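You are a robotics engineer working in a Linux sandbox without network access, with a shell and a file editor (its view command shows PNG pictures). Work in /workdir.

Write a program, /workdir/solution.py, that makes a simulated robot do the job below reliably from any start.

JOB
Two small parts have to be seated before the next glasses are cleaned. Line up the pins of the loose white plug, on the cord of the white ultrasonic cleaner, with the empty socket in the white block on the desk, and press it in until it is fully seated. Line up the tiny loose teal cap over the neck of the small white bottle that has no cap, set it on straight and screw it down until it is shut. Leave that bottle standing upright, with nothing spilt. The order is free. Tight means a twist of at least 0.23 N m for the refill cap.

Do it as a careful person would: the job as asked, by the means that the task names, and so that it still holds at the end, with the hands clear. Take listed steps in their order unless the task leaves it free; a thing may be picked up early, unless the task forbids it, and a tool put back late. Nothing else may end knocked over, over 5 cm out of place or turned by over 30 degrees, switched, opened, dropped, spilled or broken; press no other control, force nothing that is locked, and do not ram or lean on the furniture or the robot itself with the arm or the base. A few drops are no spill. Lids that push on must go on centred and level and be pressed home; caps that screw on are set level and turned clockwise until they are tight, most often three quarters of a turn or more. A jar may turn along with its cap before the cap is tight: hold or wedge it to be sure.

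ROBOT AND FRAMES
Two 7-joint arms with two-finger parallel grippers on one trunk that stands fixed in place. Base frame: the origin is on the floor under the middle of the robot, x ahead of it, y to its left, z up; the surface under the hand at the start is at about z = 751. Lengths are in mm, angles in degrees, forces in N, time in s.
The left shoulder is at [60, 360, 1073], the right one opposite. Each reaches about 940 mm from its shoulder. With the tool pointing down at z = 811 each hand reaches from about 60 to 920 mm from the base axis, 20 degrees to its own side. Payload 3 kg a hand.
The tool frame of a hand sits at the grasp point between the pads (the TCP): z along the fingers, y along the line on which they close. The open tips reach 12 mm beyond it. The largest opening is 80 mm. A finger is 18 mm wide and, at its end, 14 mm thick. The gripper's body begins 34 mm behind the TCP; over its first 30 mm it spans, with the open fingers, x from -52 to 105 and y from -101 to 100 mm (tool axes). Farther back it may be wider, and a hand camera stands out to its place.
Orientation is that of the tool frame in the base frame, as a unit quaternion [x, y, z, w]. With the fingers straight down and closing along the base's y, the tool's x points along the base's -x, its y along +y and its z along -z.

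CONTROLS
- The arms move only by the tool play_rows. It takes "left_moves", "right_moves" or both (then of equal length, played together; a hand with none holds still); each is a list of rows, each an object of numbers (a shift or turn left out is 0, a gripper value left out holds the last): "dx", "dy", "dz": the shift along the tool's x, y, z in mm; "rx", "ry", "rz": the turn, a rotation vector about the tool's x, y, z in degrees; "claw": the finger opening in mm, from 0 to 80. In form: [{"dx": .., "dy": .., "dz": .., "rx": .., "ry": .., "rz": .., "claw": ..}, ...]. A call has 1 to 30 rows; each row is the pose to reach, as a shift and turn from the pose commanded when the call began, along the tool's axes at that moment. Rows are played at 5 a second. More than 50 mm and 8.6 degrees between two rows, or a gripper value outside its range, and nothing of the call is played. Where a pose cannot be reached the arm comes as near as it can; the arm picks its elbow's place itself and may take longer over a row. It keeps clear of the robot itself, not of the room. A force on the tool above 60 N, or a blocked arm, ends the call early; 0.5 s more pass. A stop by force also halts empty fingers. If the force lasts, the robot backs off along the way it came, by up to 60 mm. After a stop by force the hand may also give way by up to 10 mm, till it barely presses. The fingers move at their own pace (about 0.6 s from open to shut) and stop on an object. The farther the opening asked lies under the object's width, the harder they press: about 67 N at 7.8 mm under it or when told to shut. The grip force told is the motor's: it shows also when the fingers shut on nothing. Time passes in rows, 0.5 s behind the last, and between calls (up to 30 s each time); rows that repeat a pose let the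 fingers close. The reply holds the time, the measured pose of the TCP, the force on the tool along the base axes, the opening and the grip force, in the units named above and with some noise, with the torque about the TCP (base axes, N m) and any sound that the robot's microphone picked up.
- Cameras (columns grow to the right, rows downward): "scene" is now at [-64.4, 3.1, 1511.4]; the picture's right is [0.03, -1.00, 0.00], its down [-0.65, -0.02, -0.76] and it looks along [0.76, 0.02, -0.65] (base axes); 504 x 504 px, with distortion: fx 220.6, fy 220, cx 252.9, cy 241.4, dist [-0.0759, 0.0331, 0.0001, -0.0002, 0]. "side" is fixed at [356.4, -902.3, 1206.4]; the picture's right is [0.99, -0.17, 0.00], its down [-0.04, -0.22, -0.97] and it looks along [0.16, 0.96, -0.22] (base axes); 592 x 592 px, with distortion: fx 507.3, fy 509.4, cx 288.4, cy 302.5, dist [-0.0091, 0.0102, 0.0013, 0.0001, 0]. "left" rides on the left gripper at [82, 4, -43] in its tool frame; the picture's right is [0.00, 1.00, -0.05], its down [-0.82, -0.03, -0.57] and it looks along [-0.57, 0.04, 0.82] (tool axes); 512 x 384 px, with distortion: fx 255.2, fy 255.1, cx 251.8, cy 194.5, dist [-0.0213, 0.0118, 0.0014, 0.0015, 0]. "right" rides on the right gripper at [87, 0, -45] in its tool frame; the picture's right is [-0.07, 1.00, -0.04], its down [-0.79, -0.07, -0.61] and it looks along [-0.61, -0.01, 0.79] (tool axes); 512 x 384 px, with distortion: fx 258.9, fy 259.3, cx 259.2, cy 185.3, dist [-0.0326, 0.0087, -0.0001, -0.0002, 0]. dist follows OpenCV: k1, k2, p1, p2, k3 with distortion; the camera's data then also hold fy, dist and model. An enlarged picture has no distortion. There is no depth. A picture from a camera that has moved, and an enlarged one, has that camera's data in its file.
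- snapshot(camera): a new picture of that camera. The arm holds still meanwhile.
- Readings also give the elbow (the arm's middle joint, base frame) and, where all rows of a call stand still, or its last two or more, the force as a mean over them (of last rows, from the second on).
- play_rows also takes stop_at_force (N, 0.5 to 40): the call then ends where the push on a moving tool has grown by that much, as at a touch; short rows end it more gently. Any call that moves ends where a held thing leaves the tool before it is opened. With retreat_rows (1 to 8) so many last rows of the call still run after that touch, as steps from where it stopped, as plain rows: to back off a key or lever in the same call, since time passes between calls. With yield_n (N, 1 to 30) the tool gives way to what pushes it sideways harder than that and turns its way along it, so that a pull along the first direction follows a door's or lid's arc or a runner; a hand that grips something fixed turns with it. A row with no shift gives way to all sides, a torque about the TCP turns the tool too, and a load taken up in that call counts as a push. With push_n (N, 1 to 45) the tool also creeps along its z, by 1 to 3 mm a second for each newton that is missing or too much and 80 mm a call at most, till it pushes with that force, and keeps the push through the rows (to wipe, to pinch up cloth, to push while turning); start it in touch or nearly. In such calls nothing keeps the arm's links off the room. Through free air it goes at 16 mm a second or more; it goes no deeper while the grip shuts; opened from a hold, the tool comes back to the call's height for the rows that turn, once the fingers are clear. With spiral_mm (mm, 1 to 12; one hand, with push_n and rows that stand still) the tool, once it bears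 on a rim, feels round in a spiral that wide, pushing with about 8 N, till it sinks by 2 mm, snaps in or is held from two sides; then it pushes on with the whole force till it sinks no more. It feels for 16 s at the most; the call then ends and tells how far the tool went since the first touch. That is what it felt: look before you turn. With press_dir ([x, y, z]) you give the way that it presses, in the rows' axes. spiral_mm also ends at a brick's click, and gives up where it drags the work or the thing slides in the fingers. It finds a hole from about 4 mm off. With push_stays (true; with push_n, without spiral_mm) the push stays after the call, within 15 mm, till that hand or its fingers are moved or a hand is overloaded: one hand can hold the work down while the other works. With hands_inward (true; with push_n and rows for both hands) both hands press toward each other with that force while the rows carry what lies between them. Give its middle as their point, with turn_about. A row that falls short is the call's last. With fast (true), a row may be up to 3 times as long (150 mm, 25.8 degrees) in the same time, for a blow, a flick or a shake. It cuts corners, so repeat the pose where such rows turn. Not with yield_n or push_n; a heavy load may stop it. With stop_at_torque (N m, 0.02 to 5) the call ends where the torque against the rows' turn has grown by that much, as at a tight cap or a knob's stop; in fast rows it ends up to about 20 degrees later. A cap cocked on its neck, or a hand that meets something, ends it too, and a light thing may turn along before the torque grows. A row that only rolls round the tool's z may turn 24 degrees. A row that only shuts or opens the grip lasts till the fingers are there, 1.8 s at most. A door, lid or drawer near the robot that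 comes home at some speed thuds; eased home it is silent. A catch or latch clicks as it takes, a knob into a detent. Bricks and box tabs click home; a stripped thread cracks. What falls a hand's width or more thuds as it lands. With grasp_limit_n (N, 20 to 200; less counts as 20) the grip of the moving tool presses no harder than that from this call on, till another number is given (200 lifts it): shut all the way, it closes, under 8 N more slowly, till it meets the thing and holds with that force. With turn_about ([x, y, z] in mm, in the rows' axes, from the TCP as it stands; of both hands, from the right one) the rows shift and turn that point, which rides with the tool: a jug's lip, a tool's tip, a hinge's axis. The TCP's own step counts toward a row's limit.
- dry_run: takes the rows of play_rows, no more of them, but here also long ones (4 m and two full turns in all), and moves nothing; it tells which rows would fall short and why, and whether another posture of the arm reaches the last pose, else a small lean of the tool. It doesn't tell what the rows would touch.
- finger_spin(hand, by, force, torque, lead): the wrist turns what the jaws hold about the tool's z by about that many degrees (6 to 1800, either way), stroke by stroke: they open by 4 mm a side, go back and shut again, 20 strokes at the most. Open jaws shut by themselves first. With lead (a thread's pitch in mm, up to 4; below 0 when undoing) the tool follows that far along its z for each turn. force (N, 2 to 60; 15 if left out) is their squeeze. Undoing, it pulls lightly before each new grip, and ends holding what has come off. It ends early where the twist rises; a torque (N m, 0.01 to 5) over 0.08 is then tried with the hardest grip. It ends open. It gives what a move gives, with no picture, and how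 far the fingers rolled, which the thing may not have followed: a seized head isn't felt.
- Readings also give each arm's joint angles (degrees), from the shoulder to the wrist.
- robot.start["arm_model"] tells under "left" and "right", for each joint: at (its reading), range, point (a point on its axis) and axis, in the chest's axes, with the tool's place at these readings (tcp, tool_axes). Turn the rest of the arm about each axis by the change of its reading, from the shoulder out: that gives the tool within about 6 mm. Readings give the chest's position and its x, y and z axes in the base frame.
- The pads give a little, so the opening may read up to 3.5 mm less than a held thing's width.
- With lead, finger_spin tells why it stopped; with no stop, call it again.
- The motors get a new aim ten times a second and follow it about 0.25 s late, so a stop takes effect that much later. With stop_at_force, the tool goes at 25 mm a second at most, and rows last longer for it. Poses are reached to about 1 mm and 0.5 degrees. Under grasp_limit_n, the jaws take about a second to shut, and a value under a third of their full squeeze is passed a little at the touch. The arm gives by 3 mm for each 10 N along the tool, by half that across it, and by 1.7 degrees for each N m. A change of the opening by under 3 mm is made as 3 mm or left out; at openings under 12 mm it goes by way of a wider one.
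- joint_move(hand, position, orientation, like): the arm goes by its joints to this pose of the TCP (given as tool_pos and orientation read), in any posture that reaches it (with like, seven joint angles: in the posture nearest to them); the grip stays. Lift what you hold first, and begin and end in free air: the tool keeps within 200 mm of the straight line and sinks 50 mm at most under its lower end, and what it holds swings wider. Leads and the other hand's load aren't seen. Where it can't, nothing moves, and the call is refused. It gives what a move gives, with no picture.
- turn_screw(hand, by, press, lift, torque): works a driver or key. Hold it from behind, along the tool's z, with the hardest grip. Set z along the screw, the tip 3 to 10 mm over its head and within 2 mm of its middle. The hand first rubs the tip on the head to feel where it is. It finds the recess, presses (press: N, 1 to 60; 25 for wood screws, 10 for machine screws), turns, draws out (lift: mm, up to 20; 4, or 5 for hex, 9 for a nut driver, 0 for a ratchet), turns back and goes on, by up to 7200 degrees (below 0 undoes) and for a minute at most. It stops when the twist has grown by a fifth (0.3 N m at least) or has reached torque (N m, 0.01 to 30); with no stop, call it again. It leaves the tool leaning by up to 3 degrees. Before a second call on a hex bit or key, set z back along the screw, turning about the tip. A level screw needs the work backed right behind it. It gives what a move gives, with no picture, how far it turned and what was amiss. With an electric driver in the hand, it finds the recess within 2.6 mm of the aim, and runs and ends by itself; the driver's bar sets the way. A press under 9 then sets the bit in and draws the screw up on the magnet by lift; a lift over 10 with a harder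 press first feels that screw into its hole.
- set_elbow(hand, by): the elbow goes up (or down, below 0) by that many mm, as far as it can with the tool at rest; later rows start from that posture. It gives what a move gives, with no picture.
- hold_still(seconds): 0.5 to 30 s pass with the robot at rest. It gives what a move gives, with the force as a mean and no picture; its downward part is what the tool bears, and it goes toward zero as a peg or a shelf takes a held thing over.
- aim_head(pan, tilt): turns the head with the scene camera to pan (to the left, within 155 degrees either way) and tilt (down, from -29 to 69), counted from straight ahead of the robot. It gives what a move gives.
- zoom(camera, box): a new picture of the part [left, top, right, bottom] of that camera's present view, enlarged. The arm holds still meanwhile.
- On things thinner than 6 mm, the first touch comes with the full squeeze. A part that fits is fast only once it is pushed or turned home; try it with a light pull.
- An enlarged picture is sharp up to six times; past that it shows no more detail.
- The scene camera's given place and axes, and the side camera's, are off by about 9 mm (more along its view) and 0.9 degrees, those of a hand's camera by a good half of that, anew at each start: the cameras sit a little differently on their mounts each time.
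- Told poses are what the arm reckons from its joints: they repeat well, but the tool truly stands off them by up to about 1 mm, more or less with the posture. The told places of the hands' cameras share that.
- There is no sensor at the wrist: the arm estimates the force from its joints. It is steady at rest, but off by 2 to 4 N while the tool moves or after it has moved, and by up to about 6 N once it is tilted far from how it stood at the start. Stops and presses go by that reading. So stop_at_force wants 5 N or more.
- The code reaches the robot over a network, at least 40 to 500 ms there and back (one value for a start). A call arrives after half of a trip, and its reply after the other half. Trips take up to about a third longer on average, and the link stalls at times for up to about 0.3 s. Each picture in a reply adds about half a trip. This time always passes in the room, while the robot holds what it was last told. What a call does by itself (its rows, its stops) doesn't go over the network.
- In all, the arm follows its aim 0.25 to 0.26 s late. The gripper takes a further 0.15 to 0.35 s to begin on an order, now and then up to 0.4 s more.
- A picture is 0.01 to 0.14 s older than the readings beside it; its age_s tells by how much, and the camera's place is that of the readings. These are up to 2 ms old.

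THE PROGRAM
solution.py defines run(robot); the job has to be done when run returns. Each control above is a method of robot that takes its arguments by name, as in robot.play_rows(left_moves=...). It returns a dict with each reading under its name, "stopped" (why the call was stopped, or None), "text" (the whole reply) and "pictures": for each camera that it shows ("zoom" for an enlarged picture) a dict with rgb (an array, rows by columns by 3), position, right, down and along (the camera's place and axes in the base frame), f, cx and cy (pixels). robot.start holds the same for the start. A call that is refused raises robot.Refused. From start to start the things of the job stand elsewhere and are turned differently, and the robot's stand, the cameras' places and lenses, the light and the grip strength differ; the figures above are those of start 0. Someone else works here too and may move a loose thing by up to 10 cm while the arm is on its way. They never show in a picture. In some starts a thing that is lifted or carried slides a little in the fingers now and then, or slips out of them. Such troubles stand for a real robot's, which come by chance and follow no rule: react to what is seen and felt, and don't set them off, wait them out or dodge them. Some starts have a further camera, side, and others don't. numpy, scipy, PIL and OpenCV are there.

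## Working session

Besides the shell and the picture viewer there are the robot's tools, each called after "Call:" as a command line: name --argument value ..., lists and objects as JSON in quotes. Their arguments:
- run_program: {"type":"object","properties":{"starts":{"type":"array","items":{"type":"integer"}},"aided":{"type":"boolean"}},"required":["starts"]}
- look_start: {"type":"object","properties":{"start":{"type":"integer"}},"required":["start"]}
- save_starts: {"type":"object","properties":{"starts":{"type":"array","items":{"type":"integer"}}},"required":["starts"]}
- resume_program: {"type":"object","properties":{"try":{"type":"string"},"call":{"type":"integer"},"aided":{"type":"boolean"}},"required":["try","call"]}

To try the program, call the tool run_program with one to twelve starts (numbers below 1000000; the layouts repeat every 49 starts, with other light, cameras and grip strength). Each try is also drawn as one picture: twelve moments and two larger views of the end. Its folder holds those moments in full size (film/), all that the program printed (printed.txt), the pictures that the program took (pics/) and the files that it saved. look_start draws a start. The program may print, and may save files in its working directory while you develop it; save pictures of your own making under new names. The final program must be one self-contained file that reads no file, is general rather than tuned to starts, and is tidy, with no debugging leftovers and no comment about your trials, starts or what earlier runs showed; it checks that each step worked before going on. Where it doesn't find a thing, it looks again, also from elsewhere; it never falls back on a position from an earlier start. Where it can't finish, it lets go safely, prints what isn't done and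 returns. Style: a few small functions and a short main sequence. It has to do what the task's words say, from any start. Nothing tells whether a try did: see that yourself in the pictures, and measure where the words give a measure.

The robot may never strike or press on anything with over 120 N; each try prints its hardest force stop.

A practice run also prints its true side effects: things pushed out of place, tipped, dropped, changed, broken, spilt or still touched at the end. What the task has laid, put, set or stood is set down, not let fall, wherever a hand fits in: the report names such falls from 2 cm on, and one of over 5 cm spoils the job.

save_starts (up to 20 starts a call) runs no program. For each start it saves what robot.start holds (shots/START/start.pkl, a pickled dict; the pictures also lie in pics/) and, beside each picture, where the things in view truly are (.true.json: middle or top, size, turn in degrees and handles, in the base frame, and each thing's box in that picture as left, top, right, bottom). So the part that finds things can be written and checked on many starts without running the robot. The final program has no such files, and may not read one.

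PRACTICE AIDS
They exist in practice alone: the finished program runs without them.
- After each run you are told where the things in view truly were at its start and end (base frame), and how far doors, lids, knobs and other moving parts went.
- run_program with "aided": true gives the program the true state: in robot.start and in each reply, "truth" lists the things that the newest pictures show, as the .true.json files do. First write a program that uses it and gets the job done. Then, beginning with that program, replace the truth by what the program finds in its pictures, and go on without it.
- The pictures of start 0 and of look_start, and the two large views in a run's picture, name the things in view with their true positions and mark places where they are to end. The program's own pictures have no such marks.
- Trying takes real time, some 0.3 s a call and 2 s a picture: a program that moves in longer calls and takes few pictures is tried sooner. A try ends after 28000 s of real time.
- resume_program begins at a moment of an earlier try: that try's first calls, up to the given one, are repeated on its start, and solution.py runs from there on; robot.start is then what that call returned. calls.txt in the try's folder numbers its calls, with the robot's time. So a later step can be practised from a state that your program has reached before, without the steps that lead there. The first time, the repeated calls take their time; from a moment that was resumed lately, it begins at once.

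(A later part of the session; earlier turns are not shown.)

```bash
cd /workdir && wc -l src/*.py && cat src/a_head.py src/b_arm.py src/c_move.py
```

```text
   89 src/a_head.py
   65 src/b_arm.py
  299 src/c_move.py
   82 src/d_view.py
   96 src/e_fit.py
  192 src/f_find.py
  185 src/g_cap.py
  235 src/h_plug.py
  176 src/i_plugging.py
   23 src/j_main.py
 1442 total
"""Screw the cap on the refill bottle and plug in the ultrasonic cleaner.

Lengths are in mm and angles in degrees; a pose is a 4 x 4 matrix in the base frame.
"""
import contextlib
import itertools
from collections import namedtuple

import cv2
import numpy as np
from scipy import ndimage
from scipy.optimize import least_squares
from scipy.spatial.distance import cdist
from scipy.spatial.transform import Rotation
from scipy.stats import binom

UP = np.array([0.0, 0.0, 1.0])
TEAL, WHITE = (-1, 1, 0), (1, 1, -1)
PLUG_WIDTH, PLUG_CLAW, CORD_WIDTH, CORD_CLAW = 38, 52, 6.5, 32
CORD_OUTLET, CORD_LENGTH = (-165, 292, 16), 380
SWING_SPOTS = (-180, 55, 0), (-195, 100, 0), (-240, 110, 0)
RNG = np.random.default_rng(0)
SEEDS = np.array([(-a, 20, a, 110, b, 40, c) for a in (-40, 0, 40) for b in (-90, 0, 90) for c in (-130, 40)], float)

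Plan = namedtuple("Plan", "worth arm route postures")
Fit = namedtuple("Fit", "share place")


class Failed(Exception):
    """A step could not be done."""


# ---------------------------------------------------------------- geometry

def unit(v):
    return v / np.maximum(np.linalg.norm(v, axis=-1, keepdims=True), 1e-9)


def length(v):
    return np.linalg.norm(v, axis=-1)


def pose(place=(0, 0, 0), turn=(0, 0, 0)):
    """Pose (or a stack of poses) from a place and a rotation vector."""
    place, turn = np.broadcast_arrays(np.asarray(place, float), np.asarray(turn, float))
    T = np.tile(np.eye(4), place.shape[:-1] + (1, 1))
    T[..., :3, :3] = Rotation.from_rotvec(np.radians(turn)).as_matrix()
    T[..., :3, 3] = place
    return T


def turn_of(T):
    return np.degrees(Rotation.from_matrix(T[..., :3, :3]).as_rotvec())


def inverse(T):
    return np.linalg.inv(T)


def apply(T, points):
    points = np.asarray(points, float)
    if points.ndim == 1:
        return T[..., :3, :3] @ points + T[..., :3, 3]
    return points @ np.swapaxes(T[..., :3, :3], -1, -2) + T[..., None, :3, 3]


def shifted(T, by):
    return pose(by) @ T


def tool_pose(place, heading, lean=0.0):
    """Fingers down with the camera towards heading, then the fingers swung that way by lean."""
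    return pose(place, (0, 0, heading)) @ pose(turn=(0, -lean, 0)) @ pose(turn=(180, 0, 0))


def bearing(v):
    return np.degrees(np.arctan2(v[1], v[0]))


def heading_of(tool):
    return bearing(np.cross(UP, tool[:3, 1]))


def between(A, B, shares):
    """Poses on the straight way from A to B."""
    step = inverse(A) @ B
    return [A @ pose(step[..., :3, 3] * s, turn_of(step) * s) for s in shares]


# ---------------------------------------------------------------- arm model and planning

class Kinematics:
    """One arm as a chain of joints, wrapped in spheres. Works on stacks of postures."""

    def __init__(self, model, chest, camera):
        self.zero = np.array(model["at"])
        self.low, self.high = np.array(model["range"]).T
        self.low[3] = 35  # keeps the elbow short of its full stretch
        self.points = np.array(model["point"]) + chest
        self.axes = unit(np.array(model["axis"]))
        self.cross = np.cross(np.eye(3), self.axes[:, None])
        self.tool = pose(np.array(model["tcp"]) + chest, turn_of(np.array(model["tool_axes"]).T))
        shoulder, elbow, wrist = self.points[[1, 3, 4]]
        mirror = -np.sign(shoulder[1])  # the left arm is the right one's mirror image
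        back = self.axes[4] * np.sign(self.axes[4] @ (elbow - wrist))
        forearm = ((0, 0, 58), (0, 65, 62), (-20, 93, 34), (70, 88, 42), (130, 80, 42), (190, 40, 62), (250, 0, 65), (320, 0, 68))
        self.links = [(4, wrist + b * back + mirror * s * self.axes[5], r) for b, s, r in forearm] + [
            (2, elbow, 95), (2, (shoulder + elbow) / 2, 90),
            (0, shoulder, 125), (0, shoulder - 140 * UP, 90), (0, shoulder - 280 * UP, 105)]
        self.hand = np.array(
            [(0, y, -53, 21) for y in np.linspace(-82, 82, 9)] + [(0, y, -80, 30) for y in np.linspace(-75, 75, 7)]
            + [(-38, y, z, 18) for y in (-12, 12) for z in (-54, -72)]
            + [(*apply(camera, (0, 0, -15)), 22), (60, 0, -78, 16)]
            + [(0, 88 * mirror, -105, 16), (0, 0, -128, 50), (0, -62 * mirror, -122, 32), (0, 0, -190, 56), (0, 0, -245, 56)])

    def chain(self, Q):
        """The motion of each link away from the model's posture."""
        a = np.radians(Q - self.zero)[..., None, None]
        R = np.eye(3) + np.sin(a) * self.cross + (1 - np.cos(a)) * (self.cross @ self.cross)
        T = np.tile(np.eye(4), Q.shape + (1, 1))
        T[..., :3, :3] = R
        T[..., :3, 3] = self.points - np.einsum("bjkl,jl->bjk", R, self.points)
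        for j in range(1, 7):
            T[:, j] = T[:, j - 1] @ T[:, j]
        return T

    def solve(self, Q, goals, steps=40):
        """Postures near Q that reach the goals, and which of them do."""
        for _ in range(steps):
            T = self.chain(Q)
            tool = T[:, 6] @ self.tool
            miss = np.c_[(goals[..., :3, 3] - tool[:, :3, 3]) / 300,
                         np.radians(turn_of(goals[..., :3, :3] @ tool[:, :3, :3].swapaxes(1, 2)))]
            axes = np.einsum("bjkl,jl->bjk", T[..., :3, :3], self.axes)
            points = np.einsum("bjkl,jl->bjk", T[..., :3, :3], self.points) + T[..., :3, 3]
            J = np.concatenate([np.cross(axes, tool[:, None, :3, 3] - points) / 300, axes], 2)
            step = np.degrees(J @ np.linalg.solve(J.swapaxes(1, 2) @ J + 1e-3 * np.eye(6), miss[..., None]))[..., 0]
            Q = np.clip(Q + step / np.maximum(1, length(step) / 40)[:, None], self.low + 2, self.high - 2)
        return Q, length(miss) < 2e-3

    def hand_spheres(self, claw):
        """Centres and radii in the tool frame. The fingertips are left out, as they go among the things."""
        hand = np.array([(0, claw / 2 + 14, -22, 13), (0, -claw / 2 - 14, -22, 13), *self.hand])
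        return hand[:, :3], hand[:, 3]

    def spheres(self, Q, claw):
        T, (hand, radii) = self.chain(Q), self.hand_spheres(claw)
        centres = [apply(T[:, 6] @ self.tool, hand)] + [apply(T[:, j], [c]) for j, c, _ in self.links]
        return np.concatenate(centres, 1), np.r_[radii, [r for _, _, r in self.links]]

    def slack(self, Q):
        return np.minimum(Q - self.low, self.high - Q).min(-1)


class Room:
    """Boxes that the arms keep clear of, in the desk frame.

    That frame lies on the desk under the socket's holes, with x into the socket and y to the left.
    """

    def __init__(self):
        self.desk = None
        self.boxes = {
            "shelf": [(-80, 95, 250), (235, 1000, 320)], "shelf end": [(-80, 68, 234), (235, 95, 320)],
            "shelf leg": [(50, 68, 0), (200, 105, 250)], "block": [(0, -54, 0), (70, 54, 128)],
            "cleaner": [(-252, 290, 0), (-122, 500, 100)], "glasses": [(-52, 229, 0), (-22, 365, 44)],
            "temples": [(-40, 240, 0), (115, 380, 42)],
            "lamp": [(-80, -240, 285), (240, -60, 460)], "monitor": [(70, 400, 320), (170, 1030, 680)],
            "jug": [(-530, 615, 0), (-245, 940, 150)], "left things": [(-300, 545, 0), (235, 1200, 130)],
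            "back": [(130, -400, 0), (400, 1200, 250)], "wall": [(240, -900, 0), (400, 1500, 1500)],
            "side wall": [(-1500, -900, 0), (400, -720, 1500)]}

    def at(self, *point):
        return apply(self.desk, point)

    def at_block(self, points):
        x, y, _ = apply(inverse(self.desk), points).T
        return (x > -5) & (y < 85)

    def note_bottle(self, foot):
        """The bottle is kept as its axis; clearance() adds its radius."""
        x, y, _ = apply(inverse(self.desk), foot)
        self.boxes["bottle"] = [(x, y, 0), (x, y, 90)]

    def clearance(self, centres, radii, skip):
        """For each set of spheres, the least gap to the boxes and the least height over the desk."""
        local = apply(inverse(self.desk), centres).astype(np.float32).T.copy()
        gaps = np.inf
        for name, box in self.boxes.items():
            if name not in skip:
                gap = np.sqrt(sum((v - v.clip(low, high)) ** 2 for v, low, high in zip(local, *np.float32(box))))
                gaps = np.minimum(gaps, gap - 23 * (name == "bottle"))
        return (gaps.T - radii).min(1), (local[2].T - radii).min(1)

    def hides(self, target, eye):
        line = np.linspace(target + unit(eye - target), eye, 100)[None]
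        return self.clearance(line, 0, skip=("glasses", "temples", "jug"))[0][0] <= 0


class Arm:
    """One arm: its readings, its moves and the choice of its postures."""

    def __init__(self, cell, side):
        self.cell, self.side, self.width = cell, side, np.inf
        self.mount = inverse(self.tool) @ cell.lenses[side].pose
        self.kin = Kinematics(cell.state["arm_model"][side], cell.state["chest position"], self.mount)
        self.rest = tool_pose((400, 480 if side == "left" else -480, 1200), 180)

    def read(self, name):
        return np.array(self.cell.state[f"{self.side}_{name}"], float)

    @property
    def tool(self):
        return pose(self.read("tool_pos"), Rotation.from_quat(self.read("orientation")).as_rotvec(degrees=True))

    @property
    def other(self):
        return self.cell.right if self.side == "left" else self.cell.left

    def play(self, steps, claw=None, **options):
        """Play steps given in the tool frame; tells why the call was stopped, if it was."""
        rows = [dict(zip(("dx", "dy", "dz", "rx", "ry", "rz"), map(float, (*T[:3, 3], *turn_of(T))))) for T in steps]
        if claw is not None:
            rows = [dict(row, claw=float(claw)) for row in rows]
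        return self.cell.do("play_rows", **{f"{self.side}_moves": rows}, **options)["stopped"]

    def move(self, goal, pace=40, **options):
        """Go straight to the goal. The last row is short, so that the arm settles exactly."""
        step = inverse(self.tool) @ goal
        way, turn = length(step[:3, 3]), length(turn_of(step))
        count = int(max(way / pace, turn / 8)) + 1
        if count > 28:
            return self.move(between(self.tool, goal, [0.5])[0], pace, **options) or self.move(goal, pace, **options)
        last = 1 / max(way / 2.5, turn / 1.2, 1)
        shares = [*np.linspace(0, 1 - last, count + 1)[1:], 1] if last < 0.5 else [1]
        return self.play(between(np.eye(4), step, shares), **options)

    def settle(self, goal):
        """Go to the goal and take out what error is left."""
        self.move(goal, 20)
        for _ in range(3):
            step = inverse(self.tool) @ goal
            if max(length(step[:3, 3]), length(turn_of(step))) < 0.3:
                break
            self.play([step @ pose((0, 0, -2.5))] * 2 + [step])

    def grip(self, claw, force=200):
        self.width = np.inf
        self.play([np.eye(4)], claw, grasp_limit_n=force)

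    def clearance(self, Q, claw, skip=(), beside=None):
        """For each posture, the least gap to the room and the robot, and the least height over the desk."""
        centres, radii = self.kin.spheres(Q, claw)
        gap, height = self.cell.room.clearance(centres[:, :-3], radii[:-3], skip)
        beside = self.other.read("joint angles") if beside is None else beside
        others, sizes = self.other.kin.spheres(beside[None], 60)
        sizes[-len(self.kin.links):] += 30  # an elbow drifts off its planned course
        apart = (cdist(centres.reshape(-1, 3), others[0]) - sizes).min(1).reshape(len(Q), -1)
        own = length(centres[:, :-8, None] - centres[:, None, -4:]) - radii[:-8, None] - radii[-4:]
        return np.minimum(gap, np.minimum((apart - radii).min(1), own.min((1, 2)))), height

    def hand_gaps(self, routes, claw, floor=0, skip=()):
        """For each route (a list of poses), the least gap that the hand alone has at its poses."""
        centres, radii = self.kin.hand_spheres(claw)
        gap, height = self.cell.room.clearance(apply(np.reshape(routes, (-1, 4, 4)), centres), radii, skip)
        return np.minimum(gap, height - floor).reshape(len(routes), -1).min(1)

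    def choose(self, routes, claw, merit=0.0, margin=25, least=0, floor=0, skip=(), beside=None, seeds=SEEDS):
        """Of several routes the best that the arm can follow clear of everything, or None.

        The other arm stands in the posture beside, else as it is now.
        """
        if not routes:
            return None
        routes, now, gap = np.array(routes), self.read("joint angles"), self.hand_gaps(routes, claw, floor, skip)
        merit = RNG.normal(merit, self.cell.variety, len(routes))
        promise = np.where(gap > least, merit + 2 * np.minimum(gap / margin, 1), -np.inf)
        order, best = np.argsort(-promise)[:min(900, (gap > least).sum())], None
        for batch in (order[k:k + 30] for k in range(0, len(order), 30)):
            if best and best.worth > promise[batch[0]] + 0.3:
                break
            index = np.repeat(batch, len(seeds) + 1)
            Q = np.tile([now, *seeds], (len(batch), 1))[:, None]
            ease = np.full(len(Q), np.inf)
            for step in range(4 * routes.shape[1] - 3):
                goals, = between(routes[index, step // 4], routes[index, (step + 3) // 4], [step % 4 / 4])
                postures, keep = self.kin.solve(Q[:, -1], goals, 5 if step else 20)
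                gap_now, height = self.clearance(postures, claw, skip, beside)
                gap_now = np.minimum(gap_now, height - floor)
                ease = np.minimum(ease, 2 * np.minimum(gap_now / margin, 1) + np.minimum(self.kin.slack(postures) / 20, 1))
                keep &= gap_now > least
                Q, index, ease = np.concatenate([Q, postures[:, None]], 1)[keep], index[keep], ease[keep]
                if not len(Q):
                    break
            worth = ease + merit[index] - length(Q[:, 1, :5:2]) / 400 - length(Q[:, 1] - now) / 600
            best = best_plan([best] + [Plan(w, self, routes[i], q[1::4]) for w, i, q in zip(worth, index, Q)])
        return best

    def rate(self, ways):
        """For chains of postures: their cost, the way covered along each, and how far it stays within safe gaps."""
        Q = ways.reshape(-1, 7)
        gap, height = np.reshape(self.clearance(Q, self.read("finger_gap")), (2, len(ways), -1))
        places = (self.kin.chain(Q)[:, 6] @ self.kin.tool)[:, :3, 3].reshape(len(ways), -1, 3)
        strides = length(np.gradient(places, axis=1)) + 2 * length(np.gradient(ways, axis=1))
        risk = 60 * np.maximum(0, 1 - gap / 90) ** 3 + 30 * np.maximum(0, 1 - height / 160) ** 2
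        run, gap = strides.cumsum(1), np.minimum(gap, height)
        needed = np.minimum(gap[:, :1] + run / 12, gap[:, -1:] + (run[:, -1:] - run) / 12).clip(max=45) - 10
        return (strides * (1 + risk)).sum(1), run, (gap - needed).min(1)

    def way_to(self, goal):
        """Postures that lead to the goal in short stages, well clear of things and high over the desk."""
        curve = binom.pmf(range(5), 4, np.linspace(0, 1, 60)[:, None])
        best = np.linspace(self.read("joint angles"), goal, 5)
        for spread in (0, 35, 50, 70):
            middle = best
            while spread > 4:
                knots = np.tile(best, (32, 1, 1))
                knots[1:, 1:4] = RNG.normal(middle[1:4], spread, (31, 3, 7)).clip(self.kin.low + 5, self.kin.high - 5)
                cost, _, safety = self.rate(curve @ knots)
                knots = knots[np.argsort(cost - 100 * np.minimum(safety, 0))]
                best, middle, spread = knots[0], knots[:6].mean(0), spread * 0.8
            cost, run, safety = (value[0] for value in self.rate(curve @ best[None]))
            if safety > 0 and (spread or cost < 1.3 * run[-1]):
                stops = np.linspace(0, run[-1], int(run[-1] / 220) + 2)[1:]
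                return (curve @ best)[np.searchsorted(run, stops)]
        raise Failed("the arm has no clear way")

    def travel(self, goal):
        """Go to a posture by the joints."""
        for Q in self.way_to(goal):
            T = self.kin.chain(Q[None])[0, 6] @ self.kin.tool
            if self.cell.do("joint_move", hand=self.side, position=T[:3, 3].tolist(), like=Q.tolist(),
                            orientation=Rotation.from_matrix(T[:3, :3]).as_quat().tolist())["stopped"]:
                raise Failed("the arm met something on its way")

    def park(self):
        if length((self.tool - self.rest)[:3, 3]) > 20:
            self.travel(sure(self.choose([[self.rest]], 80)).postures[0])

    def view(self, target, reach):
        """An enlarged picture of what lies within reach of the target."""
        return self.cell.zoom(self.side, self.tool @ self.mount, target, reach)

    def aim(self, target, side, slope, distance, rolls=range(-180, 180, 30)):
        """Point the camera at the target from about that side, slope and distance; tells whether it could."""
        for back, drop, swing in itertools.product((0, 50, 110, 190), (0, 12, -12), (0, 20, -20)):
            camera = pose(target, (side + swing + 90) * UP) @ pose(turn=(drop - slope - 90, 0, 0))
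            camera = camera @ pose((0, 0, -distance - back))
            if not self.cell.room.hides(target, camera[:3, 3]):
                routes = [[camera @ pose(turn=roll * UP) @ inverse(self.mount)] for roll in rolls]
                plan = self.choose(routes, 80, margin=80, least=45, floor=65)
                if plan:
                    self.travel(plan.postures[0])
                    return True
        return False

    def approach(self, goal):
        """Go to the goal gently; on meeting something, go back."""
        start = self.tool
        if self.move(goal, 5, stop_at_force=12):
            self.move(start, 15)
            raise Failed("the hand met something on its way")
        self.settle(goal)

    def holds(self):
        return abs(self.read("finger_gap") - self.width) < 5

    def take(self, width, force=200):
        self.grip(0, force)
        self.width = width
        if not self.holds():
            raise Failed("the fingers missed what they should take")

    def carry(self, way):
        for goal in way:
            if self.move(goal, 15) or not self.holds():
                raise Failed("what the hand carried slipped out or got caught")

    def put_down(self, way):
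        """Carry what is held along the way, the last leg of it only till it touches."""
        self.carry(way[:-1])
        self.move(way[-1], 5, stop_at_force=7)

    def press(self, direction, force, **options):
        self.play([np.eye(4)] * 12, push_n=force, press_dir=(direction @ self.tool[:3, :3]).tolist(), **options)

    def withdraw(self, claw, way):
        """Let go and draw back along the fingers, as far as there is room for it."""
        self.grip(claw)
        ways = np.linspace(20, way, 5)
        routes = [[self.tool, self.tool @ pose(-back * UP)] for back in ways]
        plan = self.choose(routes, claw, ways / 50, margin=10, least=-30, floor=-30, skip=["bottle"], seeds=())
        self.move((plan.route if plan else routes[0])[1], 15)


def best_plan(plans):
    return max(filter(None, plans), key=lambda plan: plan.worth, default=None)


def sure(plan):
    if plan is None:
        raise Failed("no arm can get there")
    return plan


def begin(plans):
    """Bring an arm to the start of the best of the plans."""
    plan = sure(best_plan(plans))
    plan.arm.other.park()
    plan.arm.travel(plan.postures[0])
    return plan


class Cell:
    """The robot with its newest readings, and the room."""

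    def __init__(self, robot):
        self.robot, self.state, self.room, self.sounds = robot, dict(robot.start), Room(), ""
        self.variety = 0.0  # grows with each new try of a step, so that other plans get their turn
        self.lenses = {name: View(picture) for name, picture in robot.start["pictures"].items()}
        self.corrections = {name: np.eye(4) for name in self.lenses}
        self.arms = self.left, self.right = Arm(self, "left"), Arm(self, "right")

    def do(self, control, **arguments):
        try:
            reply = getattr(self.robot, control)(**arguments)
        except self.robot.Refused as refusal:
            raise Failed(f"{control} was refused: {refusal}") from None
        self.state.update(reply)
        self.sounds += "".join(line for line in reply["text"].splitlines() if line.startswith("heard"))
        return reply

    def park(self):
        for arm in self.arms:
            arm.park()

    def turn_head(self, pan, tilt):
        self.do("aim_head", pan=pan, tilt=tilt)
        self.lenses["scene"] = View(self.do("snapshot", camera="scene")["pictures"]["scene"])

    def view(self, target, reach):
        """An enlarged picture from the head of what lies within reach of the target."""
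        return self.zoom("scene", self.lenses["scene"].pose, target, reach)

    def zoom(self, camera, place, target, reach):
        lens = self.lenses[camera]
        x, y, depth = apply(inverse(place @ self.corrections[camera]), target)
        half = lens.size * min(0.5, reach * lens.focal / depth / lens.size[1])
        middle = np.clip(lens.middle + lens.focal * np.array([x, y]) / depth, half, lens.size - half)
        box = [int(v) for v in (*(middle - half), *(middle + half))]
        return View(self.do("zoom", camera=camera, box=box)["pictures"]["zoom"], self.corrections[camera])
```

```bash
cd /workdir && cat src/h_plug.py src/i_plugging.py
```

```text
# ---------------------------------------------------------------- the plug

def seat_of(room, spin):
    """The plug's pose in the socket: cord down with a spin of 0, cord up with 180."""
    return room.desk @ pose((-11.5, 0, 80), (0, 0, -90)) @ pose(turn=(90, 0, 0)) @ pose(turn=spin * UP)


def about(point, turn):
    """The motion that turns things about a point, by a rotation vector."""
    return pose(point, turn) @ pose(-point)


def coil(hand, cord):
    """The turn of an upright hand at that place that would take the coils out of the cord: its writhe, undone."""
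    far = np.outer(np.geomspace(3, 3000, 150), UP)
    line = np.r_[hand + far[::-1], np.linspace(hand, cord[0] + 10 * UP, 10)[:-1],
                 cord + np.linspace(10 * UP, 0, len(cord)), cord[-1] - far]
    steps, apart = np.gradient(line, axis=0), line[:, None] - line
    return -np.degrees(((np.cross(steps[:, None], steps) * apart).sum(2) / (length(apart) ** 3 + 1)).sum() / 2)


def unwinding(room, plug, cord, beside):
    """The turn about the vertical that undoes the cord's coils and points it at the robot.

    beside tells where the hand comes down, as the cord may arch right over the plug.
    """
    turns = np.arange(-720, 721, 360) - bearing(plug[:3, 1] @ room.desk[:3, :3])
    return turns[abs(turns - coil(apply(plug, (beside, 0, 0)), cord)).argmin()]


def way_in(grasp, aside=0):
    """Poses that bring the hand down beside a grasp and then over to it, so that a finger pushes the cord away."""
    return [grasp @ pose((0, aside, -100)), grasp @ pose((0, aside, -32)), grasp]


def hindrance(arm, grasp, cord, claw):
    """How badly the hand gets into the cord, or its fingertips into other things, on the way to a grasp."""
    gap, height = arm.cell.room.clearance(apply(grasp, [[(0, side * (claw / 2 + 7), 2) for side in (1, -1)]]), 11, ())
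    swept = np.concatenate([apply(inverse(grasp), cord) + back * UP for back in range(0, 100, 6)])
    centres, radii = arm.kin.hand_spheres(claw)
    depths = (radii + 5 - cdist(swept, centres)).reshape(17, -1).max(1)
    return depths.clip(0).sum() / (claw - 12) + max(0, 4 - gap[0], 6 - height[0])


def sidesteps(grasp, cord):
    """How far to either side of a grasp the hand has to come down, for the cord never to get between its fingers."""
    x, y, z = apply(inverse(grasp), cord[12:]).T
    passing, reach = (abs(x) < 11) & (z < 12), PLUG_CLAW / 2 + 14
    if (abs(y[passing & (z > -26)]) < reach - 3).any():
        return set()
    free = [aside for aside in range(-24, 25, 4) if (abs(y[passing & (z <= -26)] - aside) > reach + 3).all()]
    return {min(side, key=abs) for side in ([a for a in free if a <= 0], [a for a in free if a >= 0]) if side}


def side_grasps(plug, slants):
    """Ways to take the plug by its sides: tool pose, the plug's pose in the hand, and merit.

    The closing fingers swivel the plug square to them, but they do not roll it.
    """
    level = np.clip(np.degrees(np.arctan(plug[2, 0] / plug[2, 2])), -22, 22)
    for swivel, roll in itertools.product((0, 12, -12, 22, -22), {0, level * (abs(level) > 10)}):
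        for slant, way_round in itertools.product(slants, (1, -1)):
            grip = pose(turn=(0, roll, 0)) @ tool_pose((0, 0, 0), 90 * way_round, -slant * way_round) @ pose(-7 * UP)
            yield about(plug[:3, 3], swivel * UP) @ plug @ grip, inverse(grip), -(abs(swivel) / 25 + abs(roll) / 16) ** 2


def end_grasps(plug):
    """The same for taking it by its ends, with a finger's tip or edge next to the cord."""
    face = np.mgrid[-13:14, :1, -7:8].reshape(3, -1).T
    for slant, way_round, back in itertools.product(range(0, 360, 12), (0, 180), ((0, 0, -19.5), (16, 0, -10), (-16, 0, -10))):
        grip = tool_pose(2 * UP, way_round, slant) @ pose(back)
        covered = (abs(apply(inverse(grip), face)[:, ::2] - (0, 3)) < 9).all(1).sum()
        if covered > 25:
            yield plug @ grip, inverse(grip), covered / 40 - 3.5


def sleeve_grasps(plug):
    """The same for taking it by the round sleeve of its cord, which serves however it has rolled."""
    for roll, slant, way_round in itertools.product(range(0, 360, 10), (0, 15, 30), (1, -1)):
        grip = pose((0, -32, 2), (0, roll, 0)) @ tool_pose((0, 0, 0), 90 * way_round, slant * way_round) @ pose(-4 * UP)
        yield plug @ grip, inverse(grip), slant / 30


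def reaches(cell, grasps, plug, cord):
    """For those of the grasps that keep clear of the cord: the way in, the plug's pose in the hand, merit and unwinding."""
    turns = {side: unwinding(cell.room, plug, cord, 20 * side) for side in (-1, 0, 1)}
    for grasp, held, merit in grasps:
        if grasp[2, 2] < 0 and cell.right.hand_gaps([[grasp]], PLUG_CLAW)[0] > 3:
            for aside in sidesteps(grasp, cord):
                way = way_in(grasp, aside)
                yield (way, held, merit - hindrance(cell.right, grasp, cord, PLUG_CLAW) - (aside / 14) ** 2,
                       turns[np.sign(round(apply(inverse(plug) @ way[1], -20 * UP)[0] / 24))])


def shows_pins(arm, held):
    """Whether the hand's camera sees the pins of a plug held like that."""
    return unit(apply(inverse(held), arm.mount[:3, 3]))[2] < 0.5


def elbow_room(room, spot):
    """The merit of a spot in the desk frame, by its distance from the bottle."""
    return min(0, length(np.subtract(spot, room.boxes["bottle"][0])) - 170) / 30


def twirl(room, grasp, places, turn):
    """Poses of the upright hand at these places of the desk frame, turning evenly on the way."""
    headings = heading_of(grasp) + np.linspace(0, turn, len(places))
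    return pose(apply(room.desk, places), np.outer(headings, UP)) * (1, -1, -1, 1)


def swings(room, grasp, turn):
    """Ways, with their merits, to turn the hand over the open desk. A cord still coiled bears no pull.

    A wide turn to the right can also be spared, by drawing the coil up and out into a twist.
    """
    here = (inverse(room.desk) @ grasp)[:3, 3] * (1, 1, 0)
    for spot, early, short in itertools.product(SWING_SPOTS, (0, 0.5, 1), (0, 40, 80)):
        places = np.linspace(here + early * (spot - here), spot, 4)
        pull = max(0, length(places[0] - CORD_OUTLET) - length(here - CORD_OUTLET))
        yield (twirl(room, grasp, places + 85 * UP, turn - np.clip(turn, -short, short)),
               elbow_room(room, spot) - pull / 30 - short / 200 - abs(turn) / 400)
    if turn < -120:
        places = (-220, 150, 100), (-225, 165, 300), (-215, 75, 245), (-170, 10, 170)
        yield twirl(room, grasp, places, turn + 360), elbow_room(room, (-220, 150, 0)) - 2


def plan_plugging(cell, plug, cord):
    """A plan that takes the plug, swings it round over the open desk and brings it to the socket, or None."""
    room, routes, merits = cell.room, [], []
    ways_round = {0: side_grasps(plug, range(10, 70, 8)), 180: side_grasps(plug, range(-48, 9, 8))}
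    for spin, grasps in ways_round.items():
        for way, held, merit, turn in reaches(cell, grasps, plug, cord):
            lift, ends = shifted(way[2], 20 * UP), [seat_of(room, spin) @ pose(out * UP) @ inverse(held) for out in (50, 11)]
            merit += shows_pins(cell.right, held) / 3 - 2 * (ends[0][2, 2] + 0.6) ** 2 - spin / 180 * max(1, turn / 70)
            for swing, ease in swings(room, way[2], turn - spin):
                routes.append([*way, lift, *swing, *ends])
                merits.append(merit + ease)
    return cell.right.choose(routes, 44, merits, margin=20, least=3)


def plan_handing(cell, plug, cord):
    """Plans for the left hand to hold the plug up by its sleeve and for the right to take it from there, or None."""
    room, pairs = cell.room, []
    grasps = sorted(reaches(cell, sleeve_grasps(plug), plug, cord), key=lambda grasp: -grasp[2])[:24]
    for spot, roll, heading in itertools.product(SWING_SPOTS[::2], (0, 45, 90), (180, 150)):
        offer = room.desk @ pose(spot + 140 * UP, heading * UP) @ pose(turn=(10, 0, 0)) @ pose(turn=(0, roll, 0))
        routes, merits = [], []
        for way, held, merit, turn in grasps:
            for swing, ease in swings(room, way[2], turn + heading - 270):
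                routes.append([*way, shifted(way[2], 20 * UP), *swing, offer @ inverse(held)])
                merits.append(merit + ease)
        if give := cell.left.choose(routes, 44, merits, margin=20, least=3):
            takes = [[*way_in(offer @ inverse(held)), *(seat_of(room, 0) @ pose(out * UP) @ inverse(held) for out in (50, 11))]
                     for _, held, merit in side_grasps(offer, range(18, 70, 8)) if merit == 0]
            if take := cell.right.choose(takes, 44, margin=20, least=3, beside=give.postures[-1]):
                pairs.append((give, take))
            DBG.append((spot[0], roll, heading, round(float(give.worth), 1), take and round(float(take.worth), 1)))  # DEBUG
    return max(pairs, key=lambda pair: pair[0].worth + pair[1].worth, default=None)


def standing(plug):
    """The plug's pose when it stands on its pins and its cord, at the same place."""
    return pose(plug[:3, 3], (bearing(plug[:3, 1]) - 90) * UP) @ pose(turn=(22, 0, 0))


def way_down(room, rest, held):
    """Poses that set the held plug on the desk, turned like rest and under it, and take the hand away."""
    put = shifted(rest, (room.desk[2, 3] + 1 - apply(rest, np.concatenate(PLUG))[:, 2].min()) * UP) @ inverse(held)
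    put[2, 3] = max(put[2, 3], room.desk[2, 3] + 15)
    return [shifted(put, 15 * UP), put, put @ pose(-75 * UP)]


def resting_places(room, plug, cord):
    """Poses on the open desk that the springy cord will put up with, and their merits.

    They lie on an arc round the cleaner, with the plug turned a little out of its coil and its pins down.
    """
    turn, moved = min(unwinding(room, plug, cord, beside) for beside in (-15, 15)), []
    for arc in range(-70, 50, 12):
        left, right = np.clip(turn - arc - 225, 0, 70), np.clip(turn - arc + 200, -40, 0)
        place = about(cord[-1], arc * UP) @ about(cord[72], left * UP) @ about(cord[5], right * UP) @ plug
        spot, wound = (inverse(room.desk) @ place)[:3, 3], max(0, turn - arc - left - 240)
        moved.append((place, elbow_room(room, spot) - (length(spot - (-190, 100, 25)) / 80) ** 2 - wound / 20))
    for place, merit in sorted(moved, key=lambda pair: -pair[1])[:3]:
        upright = standing(place)
        for rest in (*between(place, upright, (0, 0.3, 0.6, 1)), *upright @ pose(turn=np.outer((-40, -20, 20), (1, 0, 0)))):
            yield rest, merit - length(turn_of(inverse(upright) @ rest)) / 20


def plan_shifting(cell, plug, cord):
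    """A plan that lays the plug where it is easier to take, or None."""
    places, routes, merits = list(resting_places(cell.room, plug, cord)), [], []
    for way, held, merit, _ in reaches(cell, (*side_grasps(plug, range(0, 360, 10)), *end_grasps(plug)), plug, cord):
        for rest, room_there in places:
            routes.append([*way, shifted(way[2], 15 * UP), *way_down(cell.room, rest, held)])
            merits.append(merit + room_there)
    return best_plan(arm.choose(routes, PLUG_CLAW, merits, margin=20, least=3) for arm in cell.arms)


def is_hooked(plug, cord):
    """Whether the cord doubles back right over the plug."""
    x, y, z = apply(inverse(plug), cord[:70]).T
    return ((abs(x) < 20) & (y > -10) & (z > 10)).any()


def plan_stretching(cell, plug, cord):
    """A plan that turns the plug out of its cord's curl, stretches that till it gives, and lays it back; or None."""
    room, routes, merits = cell.room, [], []
    grasps = reaches(cell, (*side_grasps(plug, range(-40, 70, 10)), *end_grasps(plug)), plug, cord)
    for way, held, merit, turn in sorted(grasps, key=lambda grasp: -grasp[2])[:25]:
        turn, here = np.fmod(turn - 110, 360), (inverse(room.desk) @ way[2])[:3, 3] * (1, 1, 0)
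        for spot, early, x in itertools.product(SWING_SPOTS, (0, 0.7), (-160, -190)):
            swing = twirl(room, way[2], [*np.linspace(here + early * (spot - here), spot, 3) + 85 * UP, (x, -35, 70)], turn)
            ease = elbow_room(room, spot) + elbow_room(room, (x, 0, 0)) - early / 2
            for back, erect in itertools.product((70, 50, 90), (1, 0.6, 0.2)):
                turned = pose(room.at(x, 30, 0), (turn - np.sign(turn) * back) * UP) @ pose(turn=turn_of(plug))
                rest, = between(turned, standing(turned), [erect])
                routes.append([*way, shifted(way[2], 15 * UP), *swing, *way_down(room, rest, held)])
                merits.append(merit + ease + erect - abs(back - 70) / 40)
    return best_plan(arm.choose(routes, PLUG_CLAW, merits, margin=20, least=3) for arm in cell.arms)


def plan_dragging(cell, cord):
    """A plan that draws the plug by its cord, in an arc round the cleaner, out to the open desk, or None."""
    outlet, routes, merits = cell.room.at(*CORD_OUTLET), [], []
    arc = bearing(cell.room.at(-195, 100, 0) - outlet) - bearing(cord[0] - outlet)
    for k, skew, way_round, lean in itertools.product(range(12, 70, 6), (0, 20, -20), (0, 180), range(-50, 51, 10)):
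        grasp = tool_pose(cord[k], bearing(cord[k + 3] - cord[k - 3]) + skew + way_round, lean)
        rise = max(0, cell.room.desk[2, 3] + 4.5 - apply(grasp, [(9, 0, 12), (-9, 0, 12)])[:, 2].min())
        drawn = [about(outlet, arc * share * UP) @ shifted(grasp, rise * UP) for share in (0, 1 / 3, 2 / 3, 1)]
        routes.append([drawn[0] @ pose(-75 * UP), *drawn, drawn[-1] @ pose(-75 * UP)])
        merits.append(-hindrance(cell.right, drawn[0], cord, CORD_CLAW) - k / 50 - abs(skew) / 40 - rise / 4)
    return best_plan(arm.choose(routes, CORD_CLAW, merits, margin=20, least=3) for arm in cell.arms)


def reach_for_plug(plan, plug):
    """Follow the plan as far as its grasp, looking at the plug twice on the way in case it has moved."""
    _, arm, route, _ = begin([plan])
    arm.grip(PLUG_CLAW)
    seen = plug
    for stops in ([route[1], route[2] @ pose(-32 * UP)], [route[2]]):
        share, seen = fit(PLUG, seen, [arm.view(seen[:3, 3], 55)], (3, 3, 1, 4, 4, 4), (10, 7, 5, 4, 3, 2, 1.5, 1.5))
        moved = (seen @ inverse(plug) @ route[2] - route[2])[:3, 3] * (1, 1, 0)
        log('  confirm plug', round(share,2), (seen - plug)[:3, 3], turn_of(inverse(plug) @ seen))  # DEBUG
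        if share < 0.55 or length(moved) > 15:
            arm.move(route[0], 15)
            raise Failed("the plug is no longer where it was seen")
        for stop in stops:
            arm.approach(shifted(stop, moved))


def take_plug(arm, plug):
    """Close the fingers on the plug. Where they jam askew on its corners, turn them a little nearer to square."""
    arm.grip(0)
    if arm.read("finger_gap") > PLUG_WIDTH + 4:
        skew = (bearing(plug[:3, 1]) - heading_of(arm.tool) + 45) % 90 - 45
        arm.grip(PLUG_CLAW)
        arm.approach(about(arm.tool[:3, 3], 9 * np.sign(skew) * UP) @ arm.tool)
    arm.take(PLUG_WIDTH)


def shift_plug(plan, plug):
    """Lay the plug elsewhere, and let it go little by little so that its cord does not fling it."""
    _, arm, route, _ = plan
    reach_for_plug(plan, plug)
    try:
        take_plug(arm, plug)
        arm.put_down(route[3:-1])
        for claw in np.arange(arm.read("finger_gap"), PLUG_CLAW, 3.5)[1:]:
            arm.grip(claw)
    finally:
        arm.withdraw(PLUG_CLAW + 6, 75)


def drag_plug(plan):
    _, arm, route, _ = begin([plan])
    arm.grip(CORD_CLAW)
    arm.approach(route[1])
    try:
        arm.take(CORD_WIDTH, 30)
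        arm.carry(route[2:-1])
    finally:
        arm.withdraw(CORD_CLAW, 75)


def plug_in_hand(arm, held):
    """The plug's pose in the hand, by a look whether it has tipped or slid. A roll shows only by the pins."""
    view, pins = arm.view((arm.tool @ held)[:3, 3], 42), shows_pins(arm, held)
    guesses = [shifted(arm.tool, -slide * UP) @ pose(turn=(0, tip, 0)) @ held @ pose(turn=(0, roll, 0))
               for slide, tip, roll in itertools.product((0, 10, 20), (0, 15, -15), {0, 14 * pins, -14 * pins})]
    share, seen = best_fit(fit(PLUG, guess, [view], (0.5, 3, 3, 5, 4 * pins, 1), (6, 5, 4, 3, 2, 1.5, 1.2, 1))
                           for guess in guesses)
    plug = arm.tool @ held; d = inverse(plug) @ seen; log('  in hand', round(share,2), d[:3, 3], turn_of(d)); store('hand', view=pack(view), plug=plug, seen=seen, truth=tr().get(PN[0]), gap=arm.read('finger_gap'), tool=arm.tool)  # DEBUG
    if share < 0.62:
        raise Failed("the plug has slid in the fingers")
    return inverse(arm.tool) @ seen if share > 0.78 else held


def enter_socket(arm, held, seat):
    """Bring the pins of the held plug into the holes, far enough for it to stay there.

    A spiral search ends at full depth, so it is only used where the forearm has room for that.
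    """
    outs = np.array([4, 8, 11, 14])

    def gap():
        return (inverse(seat) @ arm.tool @ held)[2, 3]

    for _ in range(3):
        held = plug_in_hand(arm, held)
        routes = [seat @ pose(np.outer((50, 27, out), UP)) @ inverse(held) for out in outs]
        plan = arm.choose(routes, 44, -outs / 2, least=4, floor=-6, seeds=())
        if not plan:
            raise Failed("the plug has turned in the fingers")
        ready, near, home = plan.route
        deepest, _ = arm.kin.solve(plan.postures[-1:], routes[0][-1])
        log('  enter', (inverse(seat) @ home @ held)[2, 3].round(), deepest.round(), arm.clearance(deepest, 44, ["block"]))  # DEBUG
        arm.settle(near)
        show(arm, '  near', PN + ['socket'])  # DEBUG
        arm.move(home, 2, stop_at_force=8)
        show(arm, '  touch %.1f' % gap(), PN)  # DEBUG
        if gap() > 13.5 and arm.clearance(deepest, 44, skip=["block"])[0] > 4:
            arm.press(-seat[:3, 2], 15, spiral_mm=5)
            show(arm, '  spiral %.1f' % gap(), PN)  # DEBUG
        else:
            arm.move(home, 2, stop_at_force=15)
        show(arm, '  in %.1f' % gap(), PN)  # DEBUG
        if gap() < 15 and arm.holds():
            return
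        arm.carry([ready])
    raise Failed("the pins did not find the holes")


def insert_plug(plan, plug):
    """Carry the plug to the socket and leave it sticking there; failing that, lay it back."""
    _, arm, route, _ = plan
    seat = seat_of(arm.cell.room, 0 if (route[-1] @ inverse(route[2]) @ plug)[2, 1] > 0 else 180)
    reach_for_plug(plan, plug)
    try:
        take_plug(arm, plug)
        arm.carry(route[3:-1])
        try:
            enter_socket(arm, inverse(route[-2]) @ seat @ pose(50 * UP), seat)
        except Failed:
            arm.put_down(route[-2:1:-1])
            raise
    finally:
        arm.withdraw(PLUG_CLAW, 70)


def bring_plug(cell):
    """Lay the plug where it can be taken to the socket, if need be, and stick it in. Each round settles for less."""
    for bar in (-1.5, -3, -4.5, -6):
        plug, cord = find_plug(cell)
        cell.right.park()
        direct = plan_plugging(cell, plug, cord)
        if direct and direct.worth > bar:
            return insert_plug(direct, plug)
        shift = is_hooked(plug, cord) and plan_stretching(cell, plug, cord) or plan_shifting(cell, plug, cord)
        if shift and shift.worth > 3 * bar:
            shift_plug(shift, plug)
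        elif drag := plan_dragging(cell, cord):
            drag_plug(drag)
    raise Failed("the plug could not be laid within reach")


def press_plug(cell):
    """Press the plug home with the tips of the shut fingers, in small steps till it has snapped in."""
    room, routes, merits = cell.room, [], []
    inward = room.desk[:3, 0]
    for lean, heading, way_round in itertools.product((85, 75, 65), (0, 15, -15, 30), (1, -1)):
        tip = room.desk @ tool_pose((-23, 0, 80), heading + 90 - 90 * way_round, lean * way_round) @ pose(-12 * UP)
        routes.append([shifted(tip, ahead * inward) for ahead in (-60, 1)])
        merits.append(-((90 - lean) / 20) ** 2 - (heading / 20) ** 2 + way_round / 4)
    _, arm, route, _ = begin([arm.choose(routes, 0, merits, margin=20, least=3) for arm in cell.arms])
    log('  press with', arm.side, brief(route[0])); gap = lambda: (route[1] - arm.tool)[:3, 3] @ inward - 3  # DEBUG
    arm.grip(0, 20)
    try:
        arm.move(shifted(route[1], -16 * inward), 3, stop_at_force=6)
        show(arm, '  touch %.1f' % gap(), PN)  # DEBUG
        for _ in range(50):
            stopped = arm.play([pose(1.3 * inward @ arm.tool[:3, :3])])
            show(arm, '  press %.1f' % gap(), PN)  # DEBUG
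            if stopped or -arm.read("wrist_force") @ inward > (30 if "snap" in cell.sounds else 50):
                return
            if (arm.tool - route[1])[:3, 3] @ inward > 4:
                raise Failed("the plug is not in the socket")
    finally:
        arm.move(route[0], 10)
        show(arm, '  after', PN + ['socket'])  # DEBUG
        arm.grip(80)


def socket_is_empty(cell):
    cell.park()
    holes = cell.room.at(0, 0, 80)
    return find_holes(cell.view(holes, 70), holes[2]) is not None


def plug_in(cell):
    find_bottle(cell)
    if socket_is_empty(cell):
        cell.sounds = ""
        cell.room.boxes.pop("cord", None)
        bring_plug(cell)
    press_plug(cell)
    cell.room.boxes["cord"] = [(-165, 110, 0), (-60, 290, 90)]
    if "snap" not in cell.sounds or socket_is_empty(cell):
        raise Failed("the plug did not go home")
```

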